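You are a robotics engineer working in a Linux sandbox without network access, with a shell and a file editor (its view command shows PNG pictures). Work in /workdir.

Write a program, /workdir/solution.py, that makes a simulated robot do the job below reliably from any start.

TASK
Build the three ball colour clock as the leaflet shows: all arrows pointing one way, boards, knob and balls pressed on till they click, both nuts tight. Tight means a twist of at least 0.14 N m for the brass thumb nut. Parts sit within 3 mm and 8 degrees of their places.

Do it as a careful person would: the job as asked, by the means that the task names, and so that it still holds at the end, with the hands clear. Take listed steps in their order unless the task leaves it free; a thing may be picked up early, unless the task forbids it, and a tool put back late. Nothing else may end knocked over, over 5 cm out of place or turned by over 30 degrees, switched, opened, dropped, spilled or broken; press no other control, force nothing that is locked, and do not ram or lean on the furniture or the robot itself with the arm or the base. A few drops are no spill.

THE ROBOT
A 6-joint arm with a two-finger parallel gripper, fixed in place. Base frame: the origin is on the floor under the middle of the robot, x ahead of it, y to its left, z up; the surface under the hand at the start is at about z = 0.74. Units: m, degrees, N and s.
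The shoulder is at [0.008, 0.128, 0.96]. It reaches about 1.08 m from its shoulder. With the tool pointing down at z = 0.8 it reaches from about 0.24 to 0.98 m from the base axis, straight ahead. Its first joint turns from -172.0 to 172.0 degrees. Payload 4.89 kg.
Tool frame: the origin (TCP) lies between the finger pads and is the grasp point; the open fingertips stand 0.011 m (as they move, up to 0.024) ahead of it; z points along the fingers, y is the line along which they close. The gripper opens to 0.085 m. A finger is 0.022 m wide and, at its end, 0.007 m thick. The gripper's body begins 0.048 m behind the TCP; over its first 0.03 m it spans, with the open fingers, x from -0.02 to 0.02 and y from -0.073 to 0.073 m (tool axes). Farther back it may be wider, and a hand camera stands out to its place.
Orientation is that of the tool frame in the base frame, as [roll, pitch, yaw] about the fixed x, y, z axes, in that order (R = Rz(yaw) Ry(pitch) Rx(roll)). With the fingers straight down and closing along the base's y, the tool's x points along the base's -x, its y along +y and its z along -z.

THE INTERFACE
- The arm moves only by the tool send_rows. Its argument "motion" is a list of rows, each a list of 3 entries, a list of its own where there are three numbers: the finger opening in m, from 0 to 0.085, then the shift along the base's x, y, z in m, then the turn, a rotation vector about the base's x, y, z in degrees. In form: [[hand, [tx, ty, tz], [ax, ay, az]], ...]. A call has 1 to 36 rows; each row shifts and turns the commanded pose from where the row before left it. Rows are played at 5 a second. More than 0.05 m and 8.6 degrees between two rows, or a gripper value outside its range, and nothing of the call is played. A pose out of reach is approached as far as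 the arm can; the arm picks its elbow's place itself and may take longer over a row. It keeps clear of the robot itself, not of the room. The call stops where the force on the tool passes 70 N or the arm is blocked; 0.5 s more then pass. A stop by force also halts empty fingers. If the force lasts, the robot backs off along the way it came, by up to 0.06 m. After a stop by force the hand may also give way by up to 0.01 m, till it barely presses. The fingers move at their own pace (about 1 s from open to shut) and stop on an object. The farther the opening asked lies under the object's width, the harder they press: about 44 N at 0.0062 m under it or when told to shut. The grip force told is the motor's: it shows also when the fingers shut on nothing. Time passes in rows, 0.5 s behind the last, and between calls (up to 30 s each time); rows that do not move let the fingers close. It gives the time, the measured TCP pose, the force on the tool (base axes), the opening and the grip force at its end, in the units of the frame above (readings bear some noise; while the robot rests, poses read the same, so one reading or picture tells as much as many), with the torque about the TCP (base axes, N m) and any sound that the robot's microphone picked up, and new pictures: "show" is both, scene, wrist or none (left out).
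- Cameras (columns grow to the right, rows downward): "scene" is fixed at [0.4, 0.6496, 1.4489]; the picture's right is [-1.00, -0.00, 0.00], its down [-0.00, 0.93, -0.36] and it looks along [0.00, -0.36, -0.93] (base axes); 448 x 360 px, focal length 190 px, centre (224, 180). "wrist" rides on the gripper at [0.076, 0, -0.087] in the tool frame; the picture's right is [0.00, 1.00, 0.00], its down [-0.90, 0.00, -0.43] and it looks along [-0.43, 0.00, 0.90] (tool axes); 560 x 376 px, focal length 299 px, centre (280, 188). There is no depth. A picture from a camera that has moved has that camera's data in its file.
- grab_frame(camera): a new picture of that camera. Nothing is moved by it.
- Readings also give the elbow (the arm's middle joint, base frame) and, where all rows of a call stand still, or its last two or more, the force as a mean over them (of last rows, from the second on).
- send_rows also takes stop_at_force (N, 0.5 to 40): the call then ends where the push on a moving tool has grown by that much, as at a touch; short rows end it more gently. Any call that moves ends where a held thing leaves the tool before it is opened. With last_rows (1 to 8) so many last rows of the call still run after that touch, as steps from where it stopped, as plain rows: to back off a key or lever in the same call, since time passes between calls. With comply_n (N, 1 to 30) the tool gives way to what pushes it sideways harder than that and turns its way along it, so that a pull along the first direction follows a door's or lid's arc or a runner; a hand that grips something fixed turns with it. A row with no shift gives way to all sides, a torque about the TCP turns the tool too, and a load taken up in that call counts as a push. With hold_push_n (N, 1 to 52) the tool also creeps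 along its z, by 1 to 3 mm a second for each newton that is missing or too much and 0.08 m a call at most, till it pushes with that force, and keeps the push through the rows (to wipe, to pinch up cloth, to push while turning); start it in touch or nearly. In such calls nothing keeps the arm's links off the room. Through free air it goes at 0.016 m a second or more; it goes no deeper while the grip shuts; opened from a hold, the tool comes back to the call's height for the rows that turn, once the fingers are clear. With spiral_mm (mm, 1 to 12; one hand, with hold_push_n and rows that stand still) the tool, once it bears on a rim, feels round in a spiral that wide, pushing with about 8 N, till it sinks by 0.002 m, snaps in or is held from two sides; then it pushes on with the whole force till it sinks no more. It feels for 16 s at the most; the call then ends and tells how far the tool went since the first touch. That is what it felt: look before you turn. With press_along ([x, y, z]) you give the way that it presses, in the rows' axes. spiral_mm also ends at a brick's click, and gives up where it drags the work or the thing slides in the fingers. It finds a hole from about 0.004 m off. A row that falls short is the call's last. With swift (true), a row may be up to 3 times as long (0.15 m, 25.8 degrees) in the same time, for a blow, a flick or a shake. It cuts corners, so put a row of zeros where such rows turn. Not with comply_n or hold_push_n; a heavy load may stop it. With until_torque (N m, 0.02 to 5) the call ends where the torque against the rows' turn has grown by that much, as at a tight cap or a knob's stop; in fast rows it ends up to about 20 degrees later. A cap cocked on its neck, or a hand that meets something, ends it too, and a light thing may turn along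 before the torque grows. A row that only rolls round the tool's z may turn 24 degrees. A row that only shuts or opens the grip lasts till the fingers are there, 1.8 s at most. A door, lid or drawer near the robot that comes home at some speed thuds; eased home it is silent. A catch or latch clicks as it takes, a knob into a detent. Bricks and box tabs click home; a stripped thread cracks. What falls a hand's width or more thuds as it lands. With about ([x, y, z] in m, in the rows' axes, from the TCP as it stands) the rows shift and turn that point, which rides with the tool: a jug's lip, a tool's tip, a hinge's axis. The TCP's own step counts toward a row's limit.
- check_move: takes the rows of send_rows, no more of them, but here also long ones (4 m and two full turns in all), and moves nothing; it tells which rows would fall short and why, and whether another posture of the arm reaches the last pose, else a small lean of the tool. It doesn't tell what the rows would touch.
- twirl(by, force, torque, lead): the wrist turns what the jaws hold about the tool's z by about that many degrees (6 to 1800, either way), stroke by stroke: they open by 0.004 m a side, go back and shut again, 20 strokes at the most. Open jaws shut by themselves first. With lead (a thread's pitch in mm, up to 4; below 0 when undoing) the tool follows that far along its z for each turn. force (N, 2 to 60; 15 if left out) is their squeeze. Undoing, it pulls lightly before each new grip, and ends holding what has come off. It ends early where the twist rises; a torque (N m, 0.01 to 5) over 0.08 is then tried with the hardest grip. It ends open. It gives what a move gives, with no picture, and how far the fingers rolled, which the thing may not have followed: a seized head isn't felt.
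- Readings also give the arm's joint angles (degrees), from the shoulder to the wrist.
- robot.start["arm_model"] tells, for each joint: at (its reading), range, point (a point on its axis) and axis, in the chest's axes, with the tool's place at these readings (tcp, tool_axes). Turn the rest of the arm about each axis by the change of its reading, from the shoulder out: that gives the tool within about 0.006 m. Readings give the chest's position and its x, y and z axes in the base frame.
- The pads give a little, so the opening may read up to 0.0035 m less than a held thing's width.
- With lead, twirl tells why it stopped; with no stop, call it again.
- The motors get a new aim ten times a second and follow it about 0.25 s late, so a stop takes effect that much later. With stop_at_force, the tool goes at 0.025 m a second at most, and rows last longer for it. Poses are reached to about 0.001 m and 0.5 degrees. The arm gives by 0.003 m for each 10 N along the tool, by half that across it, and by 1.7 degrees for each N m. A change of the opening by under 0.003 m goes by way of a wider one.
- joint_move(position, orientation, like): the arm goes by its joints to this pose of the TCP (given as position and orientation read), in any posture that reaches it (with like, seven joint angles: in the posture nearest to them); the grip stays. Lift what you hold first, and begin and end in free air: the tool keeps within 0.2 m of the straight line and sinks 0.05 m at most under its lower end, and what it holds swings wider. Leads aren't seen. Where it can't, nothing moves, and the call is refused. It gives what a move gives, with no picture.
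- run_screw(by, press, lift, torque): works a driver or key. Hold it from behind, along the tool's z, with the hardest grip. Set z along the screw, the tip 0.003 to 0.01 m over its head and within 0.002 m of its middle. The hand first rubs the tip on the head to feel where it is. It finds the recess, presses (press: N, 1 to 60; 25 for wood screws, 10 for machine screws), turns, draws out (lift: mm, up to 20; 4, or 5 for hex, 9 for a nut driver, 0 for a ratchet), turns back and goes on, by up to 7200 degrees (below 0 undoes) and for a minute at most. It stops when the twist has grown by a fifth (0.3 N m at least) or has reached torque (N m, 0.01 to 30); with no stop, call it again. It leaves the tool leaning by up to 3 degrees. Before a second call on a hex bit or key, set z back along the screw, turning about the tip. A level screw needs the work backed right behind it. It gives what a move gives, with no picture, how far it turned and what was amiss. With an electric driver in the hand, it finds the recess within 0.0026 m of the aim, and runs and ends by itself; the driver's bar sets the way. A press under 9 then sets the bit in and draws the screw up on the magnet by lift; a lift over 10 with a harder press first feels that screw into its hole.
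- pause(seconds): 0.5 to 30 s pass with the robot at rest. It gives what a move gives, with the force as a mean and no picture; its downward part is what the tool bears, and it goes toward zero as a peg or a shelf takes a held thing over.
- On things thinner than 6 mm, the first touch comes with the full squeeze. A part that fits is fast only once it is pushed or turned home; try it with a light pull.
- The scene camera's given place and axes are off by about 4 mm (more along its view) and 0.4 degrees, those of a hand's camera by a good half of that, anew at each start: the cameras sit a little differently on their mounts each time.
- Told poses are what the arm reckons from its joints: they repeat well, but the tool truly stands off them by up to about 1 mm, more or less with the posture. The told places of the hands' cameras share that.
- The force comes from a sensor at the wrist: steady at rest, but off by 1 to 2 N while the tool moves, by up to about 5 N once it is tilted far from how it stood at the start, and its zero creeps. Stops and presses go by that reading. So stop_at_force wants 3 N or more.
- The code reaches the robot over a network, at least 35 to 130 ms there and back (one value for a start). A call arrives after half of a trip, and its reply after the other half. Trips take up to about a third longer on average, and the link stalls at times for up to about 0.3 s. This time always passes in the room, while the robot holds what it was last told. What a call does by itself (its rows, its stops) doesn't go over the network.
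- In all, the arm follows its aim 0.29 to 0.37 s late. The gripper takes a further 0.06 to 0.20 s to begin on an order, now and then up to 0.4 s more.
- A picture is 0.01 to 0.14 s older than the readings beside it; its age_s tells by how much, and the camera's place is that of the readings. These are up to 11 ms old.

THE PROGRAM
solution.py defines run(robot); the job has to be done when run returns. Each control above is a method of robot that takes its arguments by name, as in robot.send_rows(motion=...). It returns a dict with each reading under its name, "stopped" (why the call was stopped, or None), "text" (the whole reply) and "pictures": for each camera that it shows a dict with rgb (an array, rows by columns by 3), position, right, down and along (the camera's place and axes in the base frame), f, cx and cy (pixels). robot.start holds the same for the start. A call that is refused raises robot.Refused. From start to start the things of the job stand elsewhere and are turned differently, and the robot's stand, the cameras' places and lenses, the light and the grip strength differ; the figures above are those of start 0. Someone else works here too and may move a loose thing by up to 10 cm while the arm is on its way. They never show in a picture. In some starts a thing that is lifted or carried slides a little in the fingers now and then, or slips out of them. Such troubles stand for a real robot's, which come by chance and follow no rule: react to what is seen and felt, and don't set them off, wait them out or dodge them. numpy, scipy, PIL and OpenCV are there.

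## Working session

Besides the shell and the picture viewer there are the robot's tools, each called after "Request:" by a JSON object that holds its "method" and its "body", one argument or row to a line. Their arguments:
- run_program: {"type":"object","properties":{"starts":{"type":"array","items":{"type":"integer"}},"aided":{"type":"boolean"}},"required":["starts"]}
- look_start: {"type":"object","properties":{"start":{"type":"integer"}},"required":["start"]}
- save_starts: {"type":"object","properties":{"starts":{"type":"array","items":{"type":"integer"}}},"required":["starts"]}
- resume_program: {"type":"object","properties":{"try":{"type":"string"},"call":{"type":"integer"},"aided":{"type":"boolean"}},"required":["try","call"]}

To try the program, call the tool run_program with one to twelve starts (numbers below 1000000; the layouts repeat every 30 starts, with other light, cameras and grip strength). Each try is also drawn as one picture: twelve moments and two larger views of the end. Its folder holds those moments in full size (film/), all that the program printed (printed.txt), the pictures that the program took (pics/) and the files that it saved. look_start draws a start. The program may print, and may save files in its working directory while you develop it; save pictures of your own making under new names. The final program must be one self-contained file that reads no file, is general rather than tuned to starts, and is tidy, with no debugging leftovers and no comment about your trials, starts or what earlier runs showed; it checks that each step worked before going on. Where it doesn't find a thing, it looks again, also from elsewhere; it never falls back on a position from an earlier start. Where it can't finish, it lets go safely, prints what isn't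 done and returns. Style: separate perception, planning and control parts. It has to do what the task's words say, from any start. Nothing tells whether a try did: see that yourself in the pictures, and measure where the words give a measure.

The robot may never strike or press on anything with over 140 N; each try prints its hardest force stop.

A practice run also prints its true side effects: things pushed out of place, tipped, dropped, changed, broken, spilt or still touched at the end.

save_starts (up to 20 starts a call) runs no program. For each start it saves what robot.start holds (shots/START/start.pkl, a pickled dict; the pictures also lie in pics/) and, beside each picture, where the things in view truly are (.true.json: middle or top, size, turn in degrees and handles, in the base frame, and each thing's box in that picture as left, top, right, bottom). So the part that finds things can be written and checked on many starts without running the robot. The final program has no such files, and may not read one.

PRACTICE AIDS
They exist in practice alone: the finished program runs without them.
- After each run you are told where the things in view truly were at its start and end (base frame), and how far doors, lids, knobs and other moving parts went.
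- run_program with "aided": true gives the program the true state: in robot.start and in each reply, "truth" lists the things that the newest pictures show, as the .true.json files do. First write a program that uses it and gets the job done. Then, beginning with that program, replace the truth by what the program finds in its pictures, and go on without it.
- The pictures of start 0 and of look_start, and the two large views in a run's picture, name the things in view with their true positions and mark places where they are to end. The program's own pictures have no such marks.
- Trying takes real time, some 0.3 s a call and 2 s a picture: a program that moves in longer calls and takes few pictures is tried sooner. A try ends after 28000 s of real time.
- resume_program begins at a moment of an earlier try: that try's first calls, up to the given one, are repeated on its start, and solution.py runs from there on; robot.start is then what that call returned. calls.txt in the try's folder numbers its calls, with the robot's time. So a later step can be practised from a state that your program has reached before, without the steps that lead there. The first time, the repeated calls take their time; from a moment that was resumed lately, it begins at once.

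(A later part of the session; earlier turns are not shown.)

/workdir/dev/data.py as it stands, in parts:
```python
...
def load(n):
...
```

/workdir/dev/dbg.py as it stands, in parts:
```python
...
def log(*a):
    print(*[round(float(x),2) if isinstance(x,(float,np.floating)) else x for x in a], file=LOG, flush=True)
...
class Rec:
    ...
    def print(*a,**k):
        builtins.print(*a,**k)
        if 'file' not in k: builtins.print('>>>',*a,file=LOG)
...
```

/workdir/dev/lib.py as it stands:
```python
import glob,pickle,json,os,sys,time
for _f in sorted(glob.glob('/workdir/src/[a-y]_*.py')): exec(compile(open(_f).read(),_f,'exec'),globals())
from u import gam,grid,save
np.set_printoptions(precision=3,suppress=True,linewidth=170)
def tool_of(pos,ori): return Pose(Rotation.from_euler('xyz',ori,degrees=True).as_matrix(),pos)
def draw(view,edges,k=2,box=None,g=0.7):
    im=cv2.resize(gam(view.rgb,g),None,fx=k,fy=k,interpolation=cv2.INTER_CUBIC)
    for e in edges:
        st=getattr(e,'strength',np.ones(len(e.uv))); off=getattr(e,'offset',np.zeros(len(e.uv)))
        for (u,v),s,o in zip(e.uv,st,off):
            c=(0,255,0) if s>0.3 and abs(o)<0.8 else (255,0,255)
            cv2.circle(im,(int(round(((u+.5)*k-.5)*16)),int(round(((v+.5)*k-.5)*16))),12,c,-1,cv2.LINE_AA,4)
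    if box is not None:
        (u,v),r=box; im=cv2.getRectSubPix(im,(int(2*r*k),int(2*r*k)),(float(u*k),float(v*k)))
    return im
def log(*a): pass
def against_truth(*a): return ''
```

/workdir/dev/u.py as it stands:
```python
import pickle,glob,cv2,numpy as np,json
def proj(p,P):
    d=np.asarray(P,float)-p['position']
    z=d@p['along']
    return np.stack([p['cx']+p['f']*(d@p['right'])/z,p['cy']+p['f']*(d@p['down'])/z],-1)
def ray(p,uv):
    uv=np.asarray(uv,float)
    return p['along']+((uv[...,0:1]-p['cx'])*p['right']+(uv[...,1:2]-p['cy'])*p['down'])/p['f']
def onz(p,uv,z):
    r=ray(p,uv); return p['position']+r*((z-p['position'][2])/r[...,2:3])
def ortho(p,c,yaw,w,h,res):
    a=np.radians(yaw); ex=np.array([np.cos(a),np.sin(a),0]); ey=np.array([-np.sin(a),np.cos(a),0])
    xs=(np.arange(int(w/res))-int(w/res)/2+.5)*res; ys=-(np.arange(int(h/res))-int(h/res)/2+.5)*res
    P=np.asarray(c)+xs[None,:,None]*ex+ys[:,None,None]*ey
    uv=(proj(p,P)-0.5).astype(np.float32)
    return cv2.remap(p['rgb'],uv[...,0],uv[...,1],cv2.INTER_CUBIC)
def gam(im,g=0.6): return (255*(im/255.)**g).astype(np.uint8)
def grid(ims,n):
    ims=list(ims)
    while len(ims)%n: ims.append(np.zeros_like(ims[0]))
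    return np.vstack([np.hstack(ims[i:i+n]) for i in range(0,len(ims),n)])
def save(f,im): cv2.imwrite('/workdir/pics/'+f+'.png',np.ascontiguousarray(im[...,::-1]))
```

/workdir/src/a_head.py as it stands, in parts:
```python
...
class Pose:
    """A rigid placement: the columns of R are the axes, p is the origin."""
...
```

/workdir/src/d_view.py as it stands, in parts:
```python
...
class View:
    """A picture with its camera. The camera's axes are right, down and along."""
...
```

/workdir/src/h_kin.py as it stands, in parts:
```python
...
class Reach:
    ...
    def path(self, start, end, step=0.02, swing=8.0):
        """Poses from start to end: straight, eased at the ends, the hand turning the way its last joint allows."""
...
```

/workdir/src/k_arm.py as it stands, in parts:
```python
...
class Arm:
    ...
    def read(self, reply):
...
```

```bash
cd /workdir; for d in runs/016* runs/017* runs/018_start{1,10,29,9} runs/019* runs/020*; do echo $d $(stat -c %y $d/solution.py | cut -c12-19) $(ls -l --time-style=+%H:%M:%S $d/pics | awk 'NR>1{print $6}' | sort | sed -n '1p;$p' | tr '\n' ' ') $(stat -c %y $d/film.png | cut -c12-19) $(wc -l < $d/calls.txt) $(tail -1 $d/calls.txt | cut -c1-40); done; ls -l --time-style=+%H:%M:%S dev/d1.py dev/sol_020.py dev/data.py
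```

```text
runs/016_start28 11:53:37 00:00:00 00:00:00 00:00:00 353 353 779.6 s grab_frame
runs/017_start0 12:06:54 00:00:00 00:00:00 00:00:00 81 81 169.0 s send_rows
runs/017_start15 12:06:54 00:00:00 00:00:00 00:00:00 80 80 157.3 s send_rows
runs/018_start1 12:10:39 00:00:00 00:00:00 00:00:00 81 81 151.2 s send_rows
runs/018_start10 12:10:37 00:00:00 00:00:00 00:00:00 83 83 179.4 s send_rows
runs/018_start29 12:11:08 00:00:00 00:00:00 00:00:00 81 81 170.1 s send_rows
runs/018_start9 12:10:14 00:00:00 00:00:00 00:00:00 81 81 141.9 s send_rows
runs/019_start5 13:40:54 00:00:00 00:00:00 00:00:00 27 27 63.7 s grab_frame
runs/019_start6 13:40:54 00:00:00 00:00:00 00:00:00 29 29 78.3 s grab_frame
runs/020_start5 13:43:00 00:00:00 00:00:00 00:00:00 619 619 1595.3 s send_rows
runs/020_start6 13:43:01 00:00:00 00:00:00 00:00:00 509 509 1278.5 s send_rows
-rw-r--r-- 1 agent agent   2197 12:06:26 dev/d1.py
-rw-r--r-- 1 agent agent   1883 12:17:06 dev/data.py
-rw-r--r-- 1 agent agent 100887 14:21:21 dev/sol_020.py
```

```bash
cd /workdir; python3 - <<'E'
import pickle,numpy as np
L=pickle.load(open('runs/020_start6/log.pkl','rb'))
t=0
for i in range(1,125):
    n,k,o=L[i]
    dt=o.get('time',t)-t; t=o.get('time',t)
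    m=k.get('motion',[])
    d=np.sum([np.linalg.norm(r[1]) for r in m]) if m else 0; a=np.sum([np.linalg.norm(r[2]) for r in m]) if m else 0
    if i>20: print(i,n[:4],{a_:b for a_,b in k.items() if a_ not in('motion','camera')} or '',len(m),'%.0fmm %.0f°'%(d*1000,a),'w%.0f'%(m[0][0]*1000) if m else '','%.1fs'%dt, end=' | ')
E
```

```text
21 send  13 87mm 82° w85 3.3s | 22 grab  0 0mm 0°  0.0s | 23 send  8 212mm 0° w85 2.5s | 24 grab  0 0mm 0°  0.0s | 25 send  36 456mm 261° w85 17.4s | 26 send  15 174mm 99° w85 3.7s | 27 grab  0 0mm 0°  0.0s | 28 send  20 72mm 104° w85 5.0s | 29 grab  0 0mm 0°  0.0s | 30 send  2 0mm 0° w44 3.3s | 31 send  34 25mm 198° w44 7.6s | 32 grab  0 0mm 0°  0.0s | 33 send {'stop_at_force': 6} 6 10mm 0° w44 2.0s | 34 send {'stop_at_force': 6} 3 1mm 0° w44 1.4s | 35 send {'stop_at_force': 6} 3 1mm 0° w44 1.3s | 36 send {'stop_at_force': 6} 10 22mm 1° w44 2.7s | 37 send {'stop_at_force': 6} 8 8mm 0° w44 2.3s | 38 send {'stop_at_force': 6} 3 0mm 0° w44 1.4s | 39 send  2 0mm 0° w0 1.5s | 40 send  6 12mm 0° w0 2.0s | 41 send  5 35mm 0° w0 1.7s | 42 grab  0 0mm 0°  0.0s | 43 send  25 422mm 107° w0 5.9s | 44 grab  0 0mm 0°  0.0s | 45 send {'stop_at_force': 6} 5 8mm 1° w0 1.9s | 46 send {'stop_at_force': 6} 3 1mm 0° w0 1.3s | 47 send {'stop_at_force': 6} 3 1mm 0° w0 1.5s | 48 send {'stop_at_force': 5.0} 13 13mm 0° w0 2.4s | 49 send {'stop_at_force': 14} 11 11mm 0° w0 3.0s | 50 send  2 0mm 0° w39 1.7s | 51 send  6 45mm 0° w39 1.9s | 52 send  2 0mm 0° w85 2.0s | 53 send  6 21mm 22° w85 1.9s | 54 grab  0 0mm 0°  0.0s | 55 send  18 10mm 91° w85 4.5s | 56 grab  0 0mm 0°  0.0s | 57 send  10 223mm 55° w85 2.9s | 58 grab  0 0mm 0°  0.0s | 59 send  9 65mm 45° w85 2.8s | 60 grab  0 0mm 0°  0.0s | 61 send  2 0mm 0° w58 2.4s | 62 send  8 34mm 16° w58 2.4s | 63 grab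  0 0mm 0°  0.0s | 64 send {'stop_at_force': 6} 6 10mm 0° w58 2.0s | 65 send {'stop_at_force': 6} 3 1mm 0° w58 1.4s | 66 send {'stop_at_force': 6} 3 1mm 0° w58 1.3s | 67 send {'stop_at_force': 6} 10 23mm 0° w58 2.7s | 68 send {'stop_at_force': 6} 8 8mm 0° w58 2.4s | 69 send {'stop_at_force': 6} 3 0mm 0° w58 1.3s | 70 send  2 0mm 0° w0 2.2s | 71 send  6 12mm 0° w0 1.9s | 72 send  5 35mm 0° w0 1.8s | 73 grab  0 0mm 0°  0.0s | 74 send  12 215mm 6° w0 3.3s | 75 grab  0 0mm 0°  0.0s | 76 send {'stop_at_force': 6} 5 8mm 1° w0 1.8s | 77 send {'stop_at_force': 6} 3 0mm 0° w0 1.4s | 78 send {'stop_at_force': 6} 3 1mm 0° w0 1.3s | 79 send {'stop_at_force': 5.0} 13 13mm 0° w0 2.7s | 80 send {'stop_at_force': 14} 11 11mm 0° w0 3.1s | 81 send  2 0mm 0° w53 1.7s | 82 send  6 45mm 0° w53 2.0s | 83 send  2 0mm 0° w85 2.1s | 84 send  5 26mm 15° w85 1.7s | 85 grab  0 0mm 0°  0.0s | 86 send  18 11mm 91° w85 4.5s | 87 grab  0 0mm 0°  0.0s | 88 send  18 352mm 93° w85 4.5s | 89 grab  0 0mm 0°  0.0s | 90 send  22 25mm 123° w85 5.5s | 91 grab  0 0mm 0°  0.0s | 92 send  2 0mm 0° w32 2.4s | 93 send  9 27mm 25° w32 2.6s | 94 grab  0 0mm 0°  0.0s | 95 send {'stop_at_force': 6} 6 10mm 0° w32 2.0s | 96 send {'stop_at_force': 6} 3 0mm 0° w32 1.4s | 97 send {'stop_at_force': 6} 3 1mm 0° w32 1.3s | 98 send {'stop_at_force': 6} 10 21mm 0° w32 2.8s | 99 send {'stop_at_force': 6} 8 8mm 0° w32 2.3s | 100 send {'stop_at_force': 6} 3 0mm 0° w32 1.3s | 101 send  2 0mm 0° w0 1.6s | 102 send  6 12mm 0° w0 1.9s | 103 send  5 35mm 0° w0 1.7s | 104 grab  0 0mm 0°  0.0s | 105 send  21 418mm 57° w0 5.2s | 106 grab  0 0mm 0°  0.0s | 107 send {'stop_at_force': 6} 5 9mm 1° w0 1.9s | 108 send {'stop_at_force': 6} 3 1mm 0° w0 1.3s | 109 send {'stop_at_force': 6} 3 1mm 0° w0 1.4s | 110 send {'stop_at_force': 5.0} 13 13mm 0°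 w0 2.6s | 111 send {'stop_at_force': 14} 11 11mm 0° w0 3.0s | 112 send  2 0mm 0° w27 2.4s | 113 send  6 45mm 0° w27 1.9s | 114 send  2 0mm 0° w85 1.9s | 115 send  5 22mm 15° w85 1.8s | 116 grab  0 0mm 0°  0.0s | 117 send  18 11mm 92° w85 4.5s | 118 grab  0 0mm 0°  0.0s | 119 send  6 113mm 25° w85 2.1s | 120 grab  0 0mm 0°  0.0s | 121 send  18 30mm 94° w85 4.6s | 122 grab  0 0mm 0°  0.0s | 123 send  2 0mm 0° w43 2.3s | 124 send  21 28mm 95° w43 4.9s | 
```

```bash
cd /workdir; python3 - <<'E'
import pickle,numpy as np
np.set_printoptions(precision=2,suppress=True,linewidth=200)
for s in (5,6):
    L=pickle.load(open(f'runs/020_start{s}/log.pkl','rb'))
    out=[]
    for i in range(2,len(L)-2):
        c=[L[j][1].get('stop_at_force')==6 and len(L[j][1]['motion']) for j in (i-1,i,i+1,i+2)]
        if not c[0] and c[1] and c[2]==3 and c[3]==3:
            tgt=np.array(L[i-1][2].get('position') or L[i-2][2]['position'])+np.sum([r[1] for r in L[i][1]['motion']],0)
            out.append([np.linalg.norm((np.array(L[j][2]['position'])-tgt)[:2])*1000 for j in (i,i+1,i+2)]+[abs(L[j][2]['position'][2]-tgt[2])*1000 for j in (i,i+1,i+2)]+[np.linalg.norm(np.sum([r[2] for r in L[j][1]['motion']],0)) for j in (i+1,i+2)])
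    out=np.array(out); print(out[:8]); print(len(out),out.mean(0),out.max(0))
E
grep -c . runs/020_start5/log.txt; grep ">>>\|park\|spiral" runs/020_start5/log.txt runs/020_start6/log.txt | cut -c1-260
```

```text
[[0.65 0.42 0.42 0.07 0.07 0.07 0.13 0.1 ]
 [0.69 0.14 0.36 0.12 0.12 0.12 0.27 0.48]
 [0.47 0.57 0.35 0.47 0.37 0.27 0.37 0.33]
 [0.67 0.62 0.83 0.03 0.07 0.03 0.13 0.13]
 [0.52 0.32 0.61 0.09 0.09 0.01 0.21 0.6 ]
 [0.55 0.59 0.91 0.34 0.76 0.24 0.1  0.1 ]
 [0.18 0.11 0.18 0.17 0.03 0.03 0.23 0.35]
 [0.94 0.24 0.13 0.04 0.06 0.04 0.35 0.46]]
37 [0.47 0.37 0.47 0.28 0.27 0.29 0.27 0.31] [1.08 0.87 1.32 0.91 0.76 0.97 0.65 0.6 ]
[[0.67 0.45 0.4  0.28 0.28 0.52 0.16 0.35]
 [0.81 0.88 0.74 0.45 0.45 0.25 0.2  0.2 ]
 [0.33 1.01 0.34 0.46 0.44 0.76 0.23 0.23]
 [0.42 0.7  1.03 0.13 0.17 0.07 0.25 0.31]
 [0.38 0.43 0.25 0.08 0.52 0.58 0.22 0.36]
 [0.69 0.52 0.84 0.31 0.39 0.19 0.28 0.28]
 [0.5  0.44 0.66 0.06 0.36 0.64 0.18 0.33]
 [0.01 0.1  0.1  0.07 0.07 0.07 0.39 0.2 ]]
32 [0.51 0.53 0.58 0.28 0.28 0.35 0.24 0.25] [1.05 1.03 1.18 0.97 0.75 0.87 0.76 0.47]
254
runs/020_start5/log.txt:  park [-0.18  0.04  0.03] (-44.905635045492524, array([0., 0., 0.])) tilt 4.75
runs/020_start5/log.txt:>>> left nut: the part slipped out of the fingers
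runs/020_start5/log.txt:  spiral 8.9 0, 106.5, 133.2, 89.7, 41.7]
runs/020_start5/log.txt:>>> right ball: the part doesn't go on
runs/020_start5/log.txt:  park [ 0.16 -0.08  0.04] (-44.90563504549253, array([45.89, 46.04,  0.  ])) tilt 65.0
runs/020_start5/log.txt:  park [ 0.16 -0.08  0.03] (-44.90563504549253, array([45.89, 46.04,  0.  ])) tilt 159.17
runs/020_start5/log.txt:>>> The clock is built.
runs/020_start5/log.txt:>>> cpu 75 calls 619
runs/020_start6/log.txt:  spiral 2.2 0, -260.0]
runs/020_start6/log.txt:>>> The clock is built.
runs/020_start6/log.txt:>>> cpu 43 calls 509
```

```bash
cd /workdir; python3 - <<'E'
import pickle,numpy as np
np.set_printoptions(precision=2,suppress=True,linewidth=200)
L=pickle.load(open(f'runs/020_start6/log.pkl','rb'))
cmd=np.array(L[0]['position'])
for i in range(1,116):
    n,k,o=L[i]
    if n!='send_rows': continue
    d=np.sum([r[1] for r in k['motion']],0); cmd=cmd+d
    if i>26: print(i,d*1000,'e',(np.array(o['position'])-cmd)*1000,'STOP' if o['stopped'] else '')
    if o['stopped']: cmd=np.array(o['position'])
E
```

```text
28 [52.61 39.76 29.92] e [-3.36 -2.8  -2.07] 
30 [0. 0. 0.] e [-3.56 -3.   -0.77] 
31 [ -3.52   1.85 -24.97] e [-3.34 -1.75 -0.6 ] 
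33 [ -0.67  -0.33 -10.18] e [-2.98 -2.31 -0.32] 
34 [-0.37  0.57 -0.28] e [-3.41 -2.18 -0.04] 
35 [ 0.43 -0.13 -0.28] e [-3.24 -2.55 -0.56] 
36 [ -0.87   1.73 -21.43] e [-3.77 -2.48 -0.54] 
37 [ 0.27  0.42 -8.01] e [-3.54 -2.4  -0.13] 
38 [-0.23 -0.08 -0.41] e [-3.41 -2.62 -0.62] 
39 [0. 0. 0.] e [-3.41 -2.62 -0.52] 
40 [ 0.  0. 12.] e [-3.31 -2.32 -0.62] 
41 [ 1.12 -2.17 34.91] e [-3.34 -2.06 -0.64] 
43 [ 184.97 -336.83  -17.69] e [-3.31 -2.03 -0.55] 
45 [-0.61 -0.02 -8.15] e [-2.5  -2.11 -0.1 ] 
46 [-0.81  0.08 -0.45] e [-3.29 -2.49 -0.55] 
47 [0.79 0.38 0.45] e [-3.48 -1.77 -0.3 ] 
48 [  0.   0. -13.] e [-3.38 -2.67  6.3 ] STOP
49 [  0.   0. -11.] e [0.2 0.1 6.3] 
50 [0. 0. 0.] e [0.2 0.1 6.3] 
51 [ 1.82  2.34 44.9 ] e [0.08 1.16 0.2 ] 
52 [0. 0. 0.] e [ 0.18  1.16 -0.  ] 
53 [ 3.02  1.09 21.2 ] e [0.35 0.27 0.1 ] 
55 [-10.23  -1.31   0.17] e [ 1.08  0.48 -0.28] 
57 [-127.88  180.29  -27.99] e [1.06 0.59 0.11] 
59 [-41.46  41.32  28.95] e [ 0.72  0.38 -0.24] 
61 [0. 0. 0.] e [ 0.92  0.38 -0.24] 
62 [ -4.29   4.78 -33.54] e [ 1.21  0.2  -0.4 ] 
64 [-0.23  0.16 -9.96] e [1.54 0.24 0.07] 
65 [-0.33 -0.04 -0.46] e [ 0.56 -0.02 -0.37] 
66 [0.97 0.26 0.44] e [0.59 0.32 0.39] 
67 [ -0.03  -0.34 -22.76] e [0.42 0.27 0.26] 
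68 [ 0.17  0.06 -7.86] e [0.54 0.41 0.12] 
69 [-0.13 -0.14  0.14] e [0.57 0.45 0.09] 
70 [0. 0. 0.] e [0.57 0.35 0.19] 
71 [ 0.  0. 12.] e [0.87 0.55 0.19] 
72 [ 0. -0. 35.] e [0.77 0.65 0.29] 
74 [ 109.51 -163.39  -18.22] e [0.66 0.74 0.2 ] 
76 [ 0.32 -0.09 -8.13] e [0.24 0.73 0.33] 
77 [ 0.42  0.01 -0.13] e [0.12 1.42 0.16] 
78 [ 0.12 -0.69  0.17] e [1.1  1.1  0.09] 
79 [  0.   0. -13.] e [0.4  1.2  6.59] STOP
80 [  0.   0. -11.] e [-0.4  0.   6.6] STOP
81 [0. 0. 0.] e [ 0.8 -0.5  0. ] 
82 [-0.08 -0.25 45.  ] e [ 0.68 -0.35 -0.1 ] 
83 [0. 0. 0.] e [ 0.68 -0.35 -0.2 ] 
84 [ 5.57 -5.17 24.51] e [ 0.91 -0.48 -0.21] 
86 [-10.28   2.31   0.28] e [ 1.59 -1.4  -0.89] 
88 [-225.57  268.61  -23.9 ] e [ 1.17 -1.2  -1.1 ] 
90 [-21.66  11.06   4.45] e [ 1.23  0.04 -0.95] 
92 [0. 0. 0.] e [ 1.23  0.04 -0.95] 
93 [  2.57   6.94 -24.3 ] e [ 1.16  0.1  -1.45] 
95 [ 0.33 -0.18 -9.52] e [ 0.83  0.28 -1.53] 
96 [ 0.33 -0.18  0.08] e [ 1.2   0.06 -1.01] 
97 [-0.37  0.22 -0.52] e [ 0.96  0.13 -1.59] 
98 [  0.23  -0.08 -21.42] e [ 0.83  0.31 -1.37] 
99 [ 0.13 -0.18 -8.22] e [ 0.5   0.49 -1.45] 
100 [ 0.33 -0.18  0.08] e [ 0.46  0.17 -1.53] 
101 [0. 0. 0.] e [ 0.46  0.17 -1.53] 
102 [ 0.  0. 12.] e [ 0.96  0.47 -1.33] 
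103 [ 0. -0. 35.] e [ 0.46  0.47 -2.13] 
105 [ 285.71 -233.21   -6.43] e [ 0.75  0.77 -1.5 ] 
107 [-1.19 -0.22 -8.69] e [ 1.44  0.7  -1.8 ] 
108 [-0.69  0.08  0.31] e [ 1.42  1.22 -1.41] 
109 [ 0.01 -0.52 -0.39] e [ 0.81  0.64 -1.22] 
110 [  0.   0. -13.] e [0.71 2.04 3.78] STOP
111 [  0.   0. -11.] e [-0.1  0.1  5.9] 
112 [0. 0. 0.] e [-0.1  0.   5.9] 
113 [-0.36 -0.2  45.  ] e [ 0.56 -1.1   0.3 ] 
114 [0. 0. 0.] e [ 0.56 -1.2   0.3 ] 
115 [-6.76  8.   19.74] e [ 0.72 -0.8   0.06] 
```

```bash
cd /workdir; cat src/b_shapes.py | sed -n 1,224p | grep -n "class \|def " ; sed -n '/^class Shape/,$p' src/b_shapes.py; ls runs/020_start6/pics | sed -n '1,6p;40,44p'; cat dev/data.py
```

```text
3:def stroke(a, b, spacing):
11:def ring(centre, radius, spacing, u=X, v=Y):
17:def spread(a, b, spacing):
21:def outside(beyond):
26:class Block:
33:    def __init__(self, x, y, length, width, z0, z1, top=(0, 0, 0), side=None):
39:    def edges(self, spacing):
43:    def outline(self, eye, spacing):
46:    def hit(self, eye, rays):
52:    def distance(self, points):
55:    def skin(self, spacing):
60:class Drum:
63:    def __init__(self, x, y, diameter, z0, z1, top, side=None):
69:    def edges(self, spacing):
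72:    def outline(self, eye, spacing):
77:    def hit(self, eye, rays):
88:    def distance(self, points):
92:    def skin(self, spacing):
97:class Globe:
100:    def __init__(self, diameter, colour):
104:    def edges(self, spacing):
107:    def outline(self, eye, spacing):
112:    def hit(self, eye, rays):
118:    def distance(self, points):
121:    def skin(self, spacing):
125:class Mark:
128:    def __init__(self, z, colour, corners=(), disc=None):
134:    def edges(self, spacing):
139:    def covers(self, points):
149:def arrow(x0, x1, y, width, z, colour):
153:def patch(x, y, length, width, z, colour):
157:class Shape:
160:    def __init__(self, solids, marks=(), spacing=1.5):
164:    def skin(self):
168:    def bounds(self):
172:    def middle(self):
176:    def size(self):
179:    def distance(self, points, far=0.05):
188:    def sharp(self):
191:    def edges(self, eye):
196:    def cast(self, eye, rays, paint=True):
210:class Group:
213:    def __init__(self, things):
216:    def edges(self, eye):
220:    def cast(self, eye, rays, paint=True):
class Shape:
    """A thing made of solids, with marks on its faces."""

    def __init__(self, solids, marks=(), spacing=1.5):
        self.solids, self.marks, self.spacing = list(solids), list(marks), spacing * MM

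    def skin(self):
        return np.vstack([solid.skin(4 * self.spacing) for solid in self.solids])

    def bounds(self):
        return self.skin.min(0), self.skin.max(0)

    @property
    def middle(self):
        return (self.bounds[0] + self.bounds[1]) / 2

    @property
    def size(self):
        return self.bounds[1] - self.bounds[0]

    def distance(self, points, far=0.05):
        """How far points are from the shape; beyond far, only from the box round it."""
        found = outside(np.maximum(self.bounds[0] - points, points - self.bounds[1]))
        near = found < far
        if near.any():
            found[near] = np.min([solid.distance(points[near]) for solid in self.solids], 0)
        return found

    def sharp(self):
        return [edge for piece in self.solids + self.marks for edge in piece.edges(self.spacing)]

    def edges(self, eye):
        """Points on the edges that might be seen from an eye, and their tangents."""
        found = self.sharp + [edge for solid in self.solids for edge in solid.outline(eye, self.spacing)]
        return np.concatenate([e[0] for e in found]), np.concatenate([e[1] for e in found])

    def cast(self, eye, rays, paint=True):
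        """How far each unit ray goes before it hits (inf if it misses), and the colour that it meets."""
        rays = np.ascontiguousarray(rays.T) + 1e-13
        depths, ends = map(np.array, zip(*(solid.hit(eye, rays) for solid in self.solids)))
        if not paint:
            return depths.min(0), None
        nearest = depths.argmin(0), np.arange(depths.shape[1])
        colour = np.array([[solid.side, solid.top] for solid in self.solids])[nearest[0], ends[nearest].astype(int)]
        points = eye[:, None] + rays * np.minimum(depths[nearest], 9.0)
        for mark in self.marks:
            colour[mark.covers(points)] = mark.colour
        return depths[nearest], colour


class Group:
    """Things that are fixed together, seen as one shape."""

    def __init__(self, things):
        self.things = things

    def edges(self, eye):
        found = [(t.pose, *t.shape.edges(t.pose.local(eye))) for t in self.things]
        return np.vstack([pose(p) for pose, p, _ in found]), np.vstack([along @ pose.R.T for pose, _, along in found])

    def cast(self, eye, rays, paint=True):
        depths, colours = zip(*(t.shape.cast(t.pose.local(eye), rays @ t.pose.R, paint) for t in self.things))
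        return np.min(depths, 0), np.array(colours)[np.argmin(depths, 0), np.arange(len(rays))] if paint else None


000_scene.json
000_scene.png
000_wrist.json
000_wrist.png
002_wrist.json
002_wrist.png
073_wrist.png
075_wrist.json
075_wrist.png
077_wrist.json
077_wrist.png
from lib import *
NAMES={'clock':'base','black':'bar','cream':'spacer','blue':'blue','red':'red','green':'green','orange':'knob','brass':'nut','white':'ball'}
LAY=[0,15,1,2,3,4,7,9,10,14,16,19,22,29]
class D_: pass
def load(n):
    f=glob.glob(f'/workdir/runs/01[78]_start{n}/data.pkl')[0]; D=pickle.load(open(f,'rb')); d=D_(); d.n=n
    d.scene=View(D['scene']); d.views=[]
    for tag,pic,tr,R,p,w in D['views']:
        v=View(pic,Pose(R,p),w); v.tag=tag; v.truth=[(NAMES[t['name'].split()[0]],t) for t in tr if t['name'].split()[0] in NAMES]; d.views.append(v)
    d.survey=[v for v in d.views if v.tag in('top','survey')]; d.cal=[v for v in d.views if v.tag=='cal']
    c=f'/workdir/dev/cache{n}.pkl'
    if not os.path.exists(c):
        b=[t for k,t in d.cal[0].truth if k=='base'][0]
        ft,mount=calibrate(SHAPES['base'],flat_pose(b['centre'][:2]+[0.748],b['yaw']),d.cal,Pose())
        for v in d.views: v.mount(mount)
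        mat=fit(SHAPES['mat'],find_mat(d.survey),d.survey,[20,20,0.1,.02,.02,3],(2,1.5)); leaf=find_leaflet(d.survey,mat.pose)
        print(n,'base',ft.pose.p*1000,b['centre'],round(ft.pose.tilt,2),np.round(ft.shares,2),'mount',mount.p*1000,'mat',mat.pose.p*1000,round(mat.pose.yaw,2),round(mat.support,2))
        pickle.dump([(q.R,q.p) for q in(mount,ft.pose,mat.pose,leaf)],open(c,'wb'))
    d.mount,d.base,d.mat,d.leaflet=[Pose(*q) for q in pickle.load(open(c,'rb'))]
    for v in d.views: v.mount(d.mount)
    d.bench=Bench(d.mat); d.bench.base=d.base; d.bench.leaflet=d.leaflet
    d.parts=[]
    for v in d.survey:
        for k,t in v.truth:
            if k!='base' and not any(k==k2 and gap(t['centre'],t2['centre'])<0.01 for k2,t2 in d.parts): d.parts.append((k,t))
    return d
if __name__=='__main__':
    ims=[]
    for n in LAY:
        d=load(n); ims.append(gam(d.survey[1+LAY.index(n)%2*1].rgb,0.8))
    save('a',grid(ims[2:11],3))
```

```bash
cd /workdir/dev; cat lib.py; cat > rp.py <<'E'
from lib import *
from PIL import Image
import json
def load_run(d):
    return pickle.load(open(f'/workdir/runs/{d}/log.pkl','rb'))
def view_of(d,L,i,mount=None):
    j=i
    while j>0 and 'position' not in L[j][2]: j-=1
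    o=L[j][2] if j else L[0]
    pic=dict(L[i][2]['pictures']['wrist']); pic['rgb']=np.array(Image.open(f'/workdir/runs/{d}/pics/{i:03d}_wrist.png').convert('RGB'))
    v=View(pic,Pose(Rotation.from_euler('xyz',o['orientation'],degrees=True).as_matrix(),o['position']),o['gripper_width'],mount); v.truth=L[i][2].get('truth'); v.call=i
    return v
def shots(L): return [i for i in range(1,len(L)) if L[i][0]=='grab_frame']
E
export OMP_NUM_THREADS=1; python3 - <<'E'
from rp import *
d='020_start6'; L=load_run(d); print(shots(L))
ims=[view_of(d,L,i).rgb for i in (116,118,281,283)] if 0 else None
import os
S=shots(L); sel=[S[k] for k in (20,41,62,83)]
os.system('rm -f /workdir/pics/a.png'); save('a',grid([view_of(d,L,i).rgb for i in (116,214,315,317) if i in S] or [view_of(d,L,i).rgb for i in sel],2))
E
grep "t = " ../runs/020_start6/log.txt
```

```text
import glob,pickle,json,os,sys,time
for _f in sorted(glob.glob('/workdir/src/[a-y]_*.py')): exec(compile(open(_f).read(),_f,'exec'),globals())
from u import gam,grid,save
np.set_printoptions(precision=3,suppress=True,linewidth=170)
def tool_of(pos,ori): return Pose(Rotation.from_euler('xyz',ori,degrees=True).as_matrix(),pos)
def draw(view,edges,k=2,box=None,g=0.7):
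    im=cv2.resize(gam(view.rgb,g),None,fx=k,fy=k,interpolation=cv2.INTER_CUBIC)
    for e in edges:
        st=getattr(e,'strength',np.ones(len(e.uv))); off=getattr(e,'offset',np.zeros(len(e.uv)))
        for (u,v),s,o in zip(e.uv,st,off):
            c=(0,255,0) if s>0.3 and abs(o)<0.8 else (255,0,255)
            cv2.circle(im,(int(round(((u+.5)*k-.5)*16)),int(round(((v+.5)*k-.5)*16))),12,c,-1,cv2.LINE_AA,4)
    if box is not None:
        (u,v),r=box; im=cv2.getRectSubPix(im,(int(2*r*k),int(2*r*k)),(float(u*k),float(v*k)))
    return im
def log(*a): pass
def against_truth(*a): return ''
[2, 4, 6, 8, 11, 13, 15, 17, 19, 22, 24, 27, 29, 32, 42, 44, 54, 56, 58, 60, 63, 73, 75, 85, 87, 89, 91, 94, 104, 106, 116, 118, 120, 122, 125, 135, 137, 147, 149, 151, 153, 156, 166, 168, 175, 182, 192, 194, 196, 198, 202, 212, 214, 224, 226, 228, 230, 233, 243, 245, 255, 257, 259, 261, 264, 274, 276, 286, 288, 290, 292, 295, 305, 307, 316, 318, 320, 322, 325, 335, 337, 362, 364, 366, 368, 371, 381, 383, 407, 409, 411, 413, 416, 419, 429, 431, 440, 442, 444, 446, 449, 452, 462, 464, 473, 475, 477, 480, 482, 485, 495, 497, 506, 508]
red board t = 55.3 call 24
blue board t = 136.6 call 56
left green board t = 189.7 call 87
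middle green board t = 248.9 call 118
right green board t = 304.7 call 149
knob t = 382.7 call 194
left spacer t = 448.9 call 226
right spacer t = 510.2 call 257
bar t = 570.0 call 288
left nut t = 624.9 call 318
right nut t = 856.8 call 364
left ball t = 1076.2 call 409
middle ball t = 1143.7 call 442
right ball t = 1211.6 call 475Traceback (most recent call last):
  File "<stdin>", line 6, in <module>
  File "/workdir/dev/rp.py", line 10, in view_of
    pic=dict(L[i][2]['pictures']['wrist']); pic['rgb']=np.array(Image.open(f'/workdir/runs/{d}/pics/{i:03d}_wrist.png').convert('RGB'))
                                                                ~~~~~~~~~~^^^^^^^^^^^^^^^^^^^^^^^^^^^^^^^^^^^^^^^^^^^^^
    fp = builtins.open(filename, "rb")
FileNotFoundError: [Errno 2] No such file or directory: '/workdir/runs/020_start6/pics/116_wrist.png'
```

```bash
cd /workdir; ls runs/020_start6/pics | grep png | tr '\n' ' ' | cut -c1-600; ls runs/020_start6/pics | grep -c png;  sed -n '1,8p;116,118p' runs/020_start6/calls.txt; cat runs/020_start6/pics/075_wrist.json | tr -d ' \n' | cut -c1-400
```

```text
000_scene.png 000_wrist.png 002_wrist.png 005_wrist.png 007_wrist.png 010_wrist.png 014_wrist.png 017_wrist.png 020_wrist.png 022_wrist.png 025_wrist.png 029_wrist.png 032_wrist.png 036_wrist.png 039_wrist.png 043_wrist.png 055_wrist.png 058_wrist.png 070_wrist.png 073_wrist.png 075_wrist.png 077_wrist.png 081_wrist.png 093_wrist.png 095_wrist.png 107_wrist.png 109_wrist.png 111_wrist.png 114_wrist.png 117_wrist.png 128_wrist.png 131_wrist.png 142_wrist.png 144_wrist.png 146_wrist.png 149_wrist.png 152_wrist.png 163_wrist.png 165_wrist.png 177_wrist.png 179_wrist.png 181_wrist.png 183_wrist.pn
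116
1 4.8 s send_rows
2 4.9 s grab_frame
3 8.4 s send_rows
4 8.5 s grab_frame
5 10.9 s send_rows
6 11.0 s grab_frame
7 15.6 s send_rows
8 15.7 s grab_frame
116 244.5 s grab_frame
117 248.9 s send_rows
118 248.9 s grab_frame
{"position":[0.3997,0.7433,0.9303],"right":[0.703,0.7112,-0.0019],"down":[0.709,-0.701,-0.0776],"along":[-0.0565,0.0532,-0.997],"f":299.0,"cx":280.0,"cy":188.0,"age_s":0.028}
```

```bash
cd /workdir/dev; python3 - <<'E'
s=open('rp.py').read()
s=s.replace("Image.open(f'/workdir/runs/{d}/pics/{i:03d}_wrist.png')","Image.open(sorted(glob.glob(f'/workdir/runs/{d}/pics/*_wrist.png'),key=lambda f:int(os.path.basename(f).split('_')[0]))[1+shots(L).index(i)])")
open('rp.py','w').write(s)
E
export OMP_NUM_THREADS=1; rm -f ../pics/a.png; python3 - <<'E'
from rp import *
d='020_start6'; L=load_run(d)
save('a',grid([view_of(d,L,i).rgb for i in (4,116,224,362)],2))
E
```

```text
(no output)
```

View /workdir/pics/a.png

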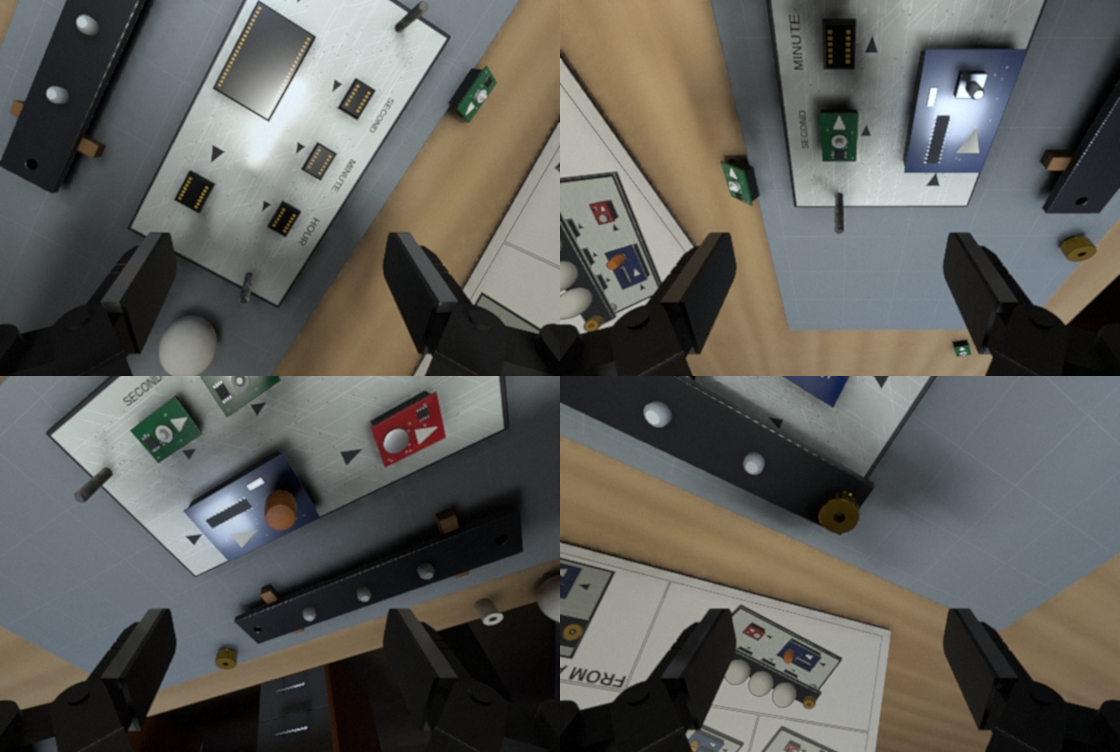

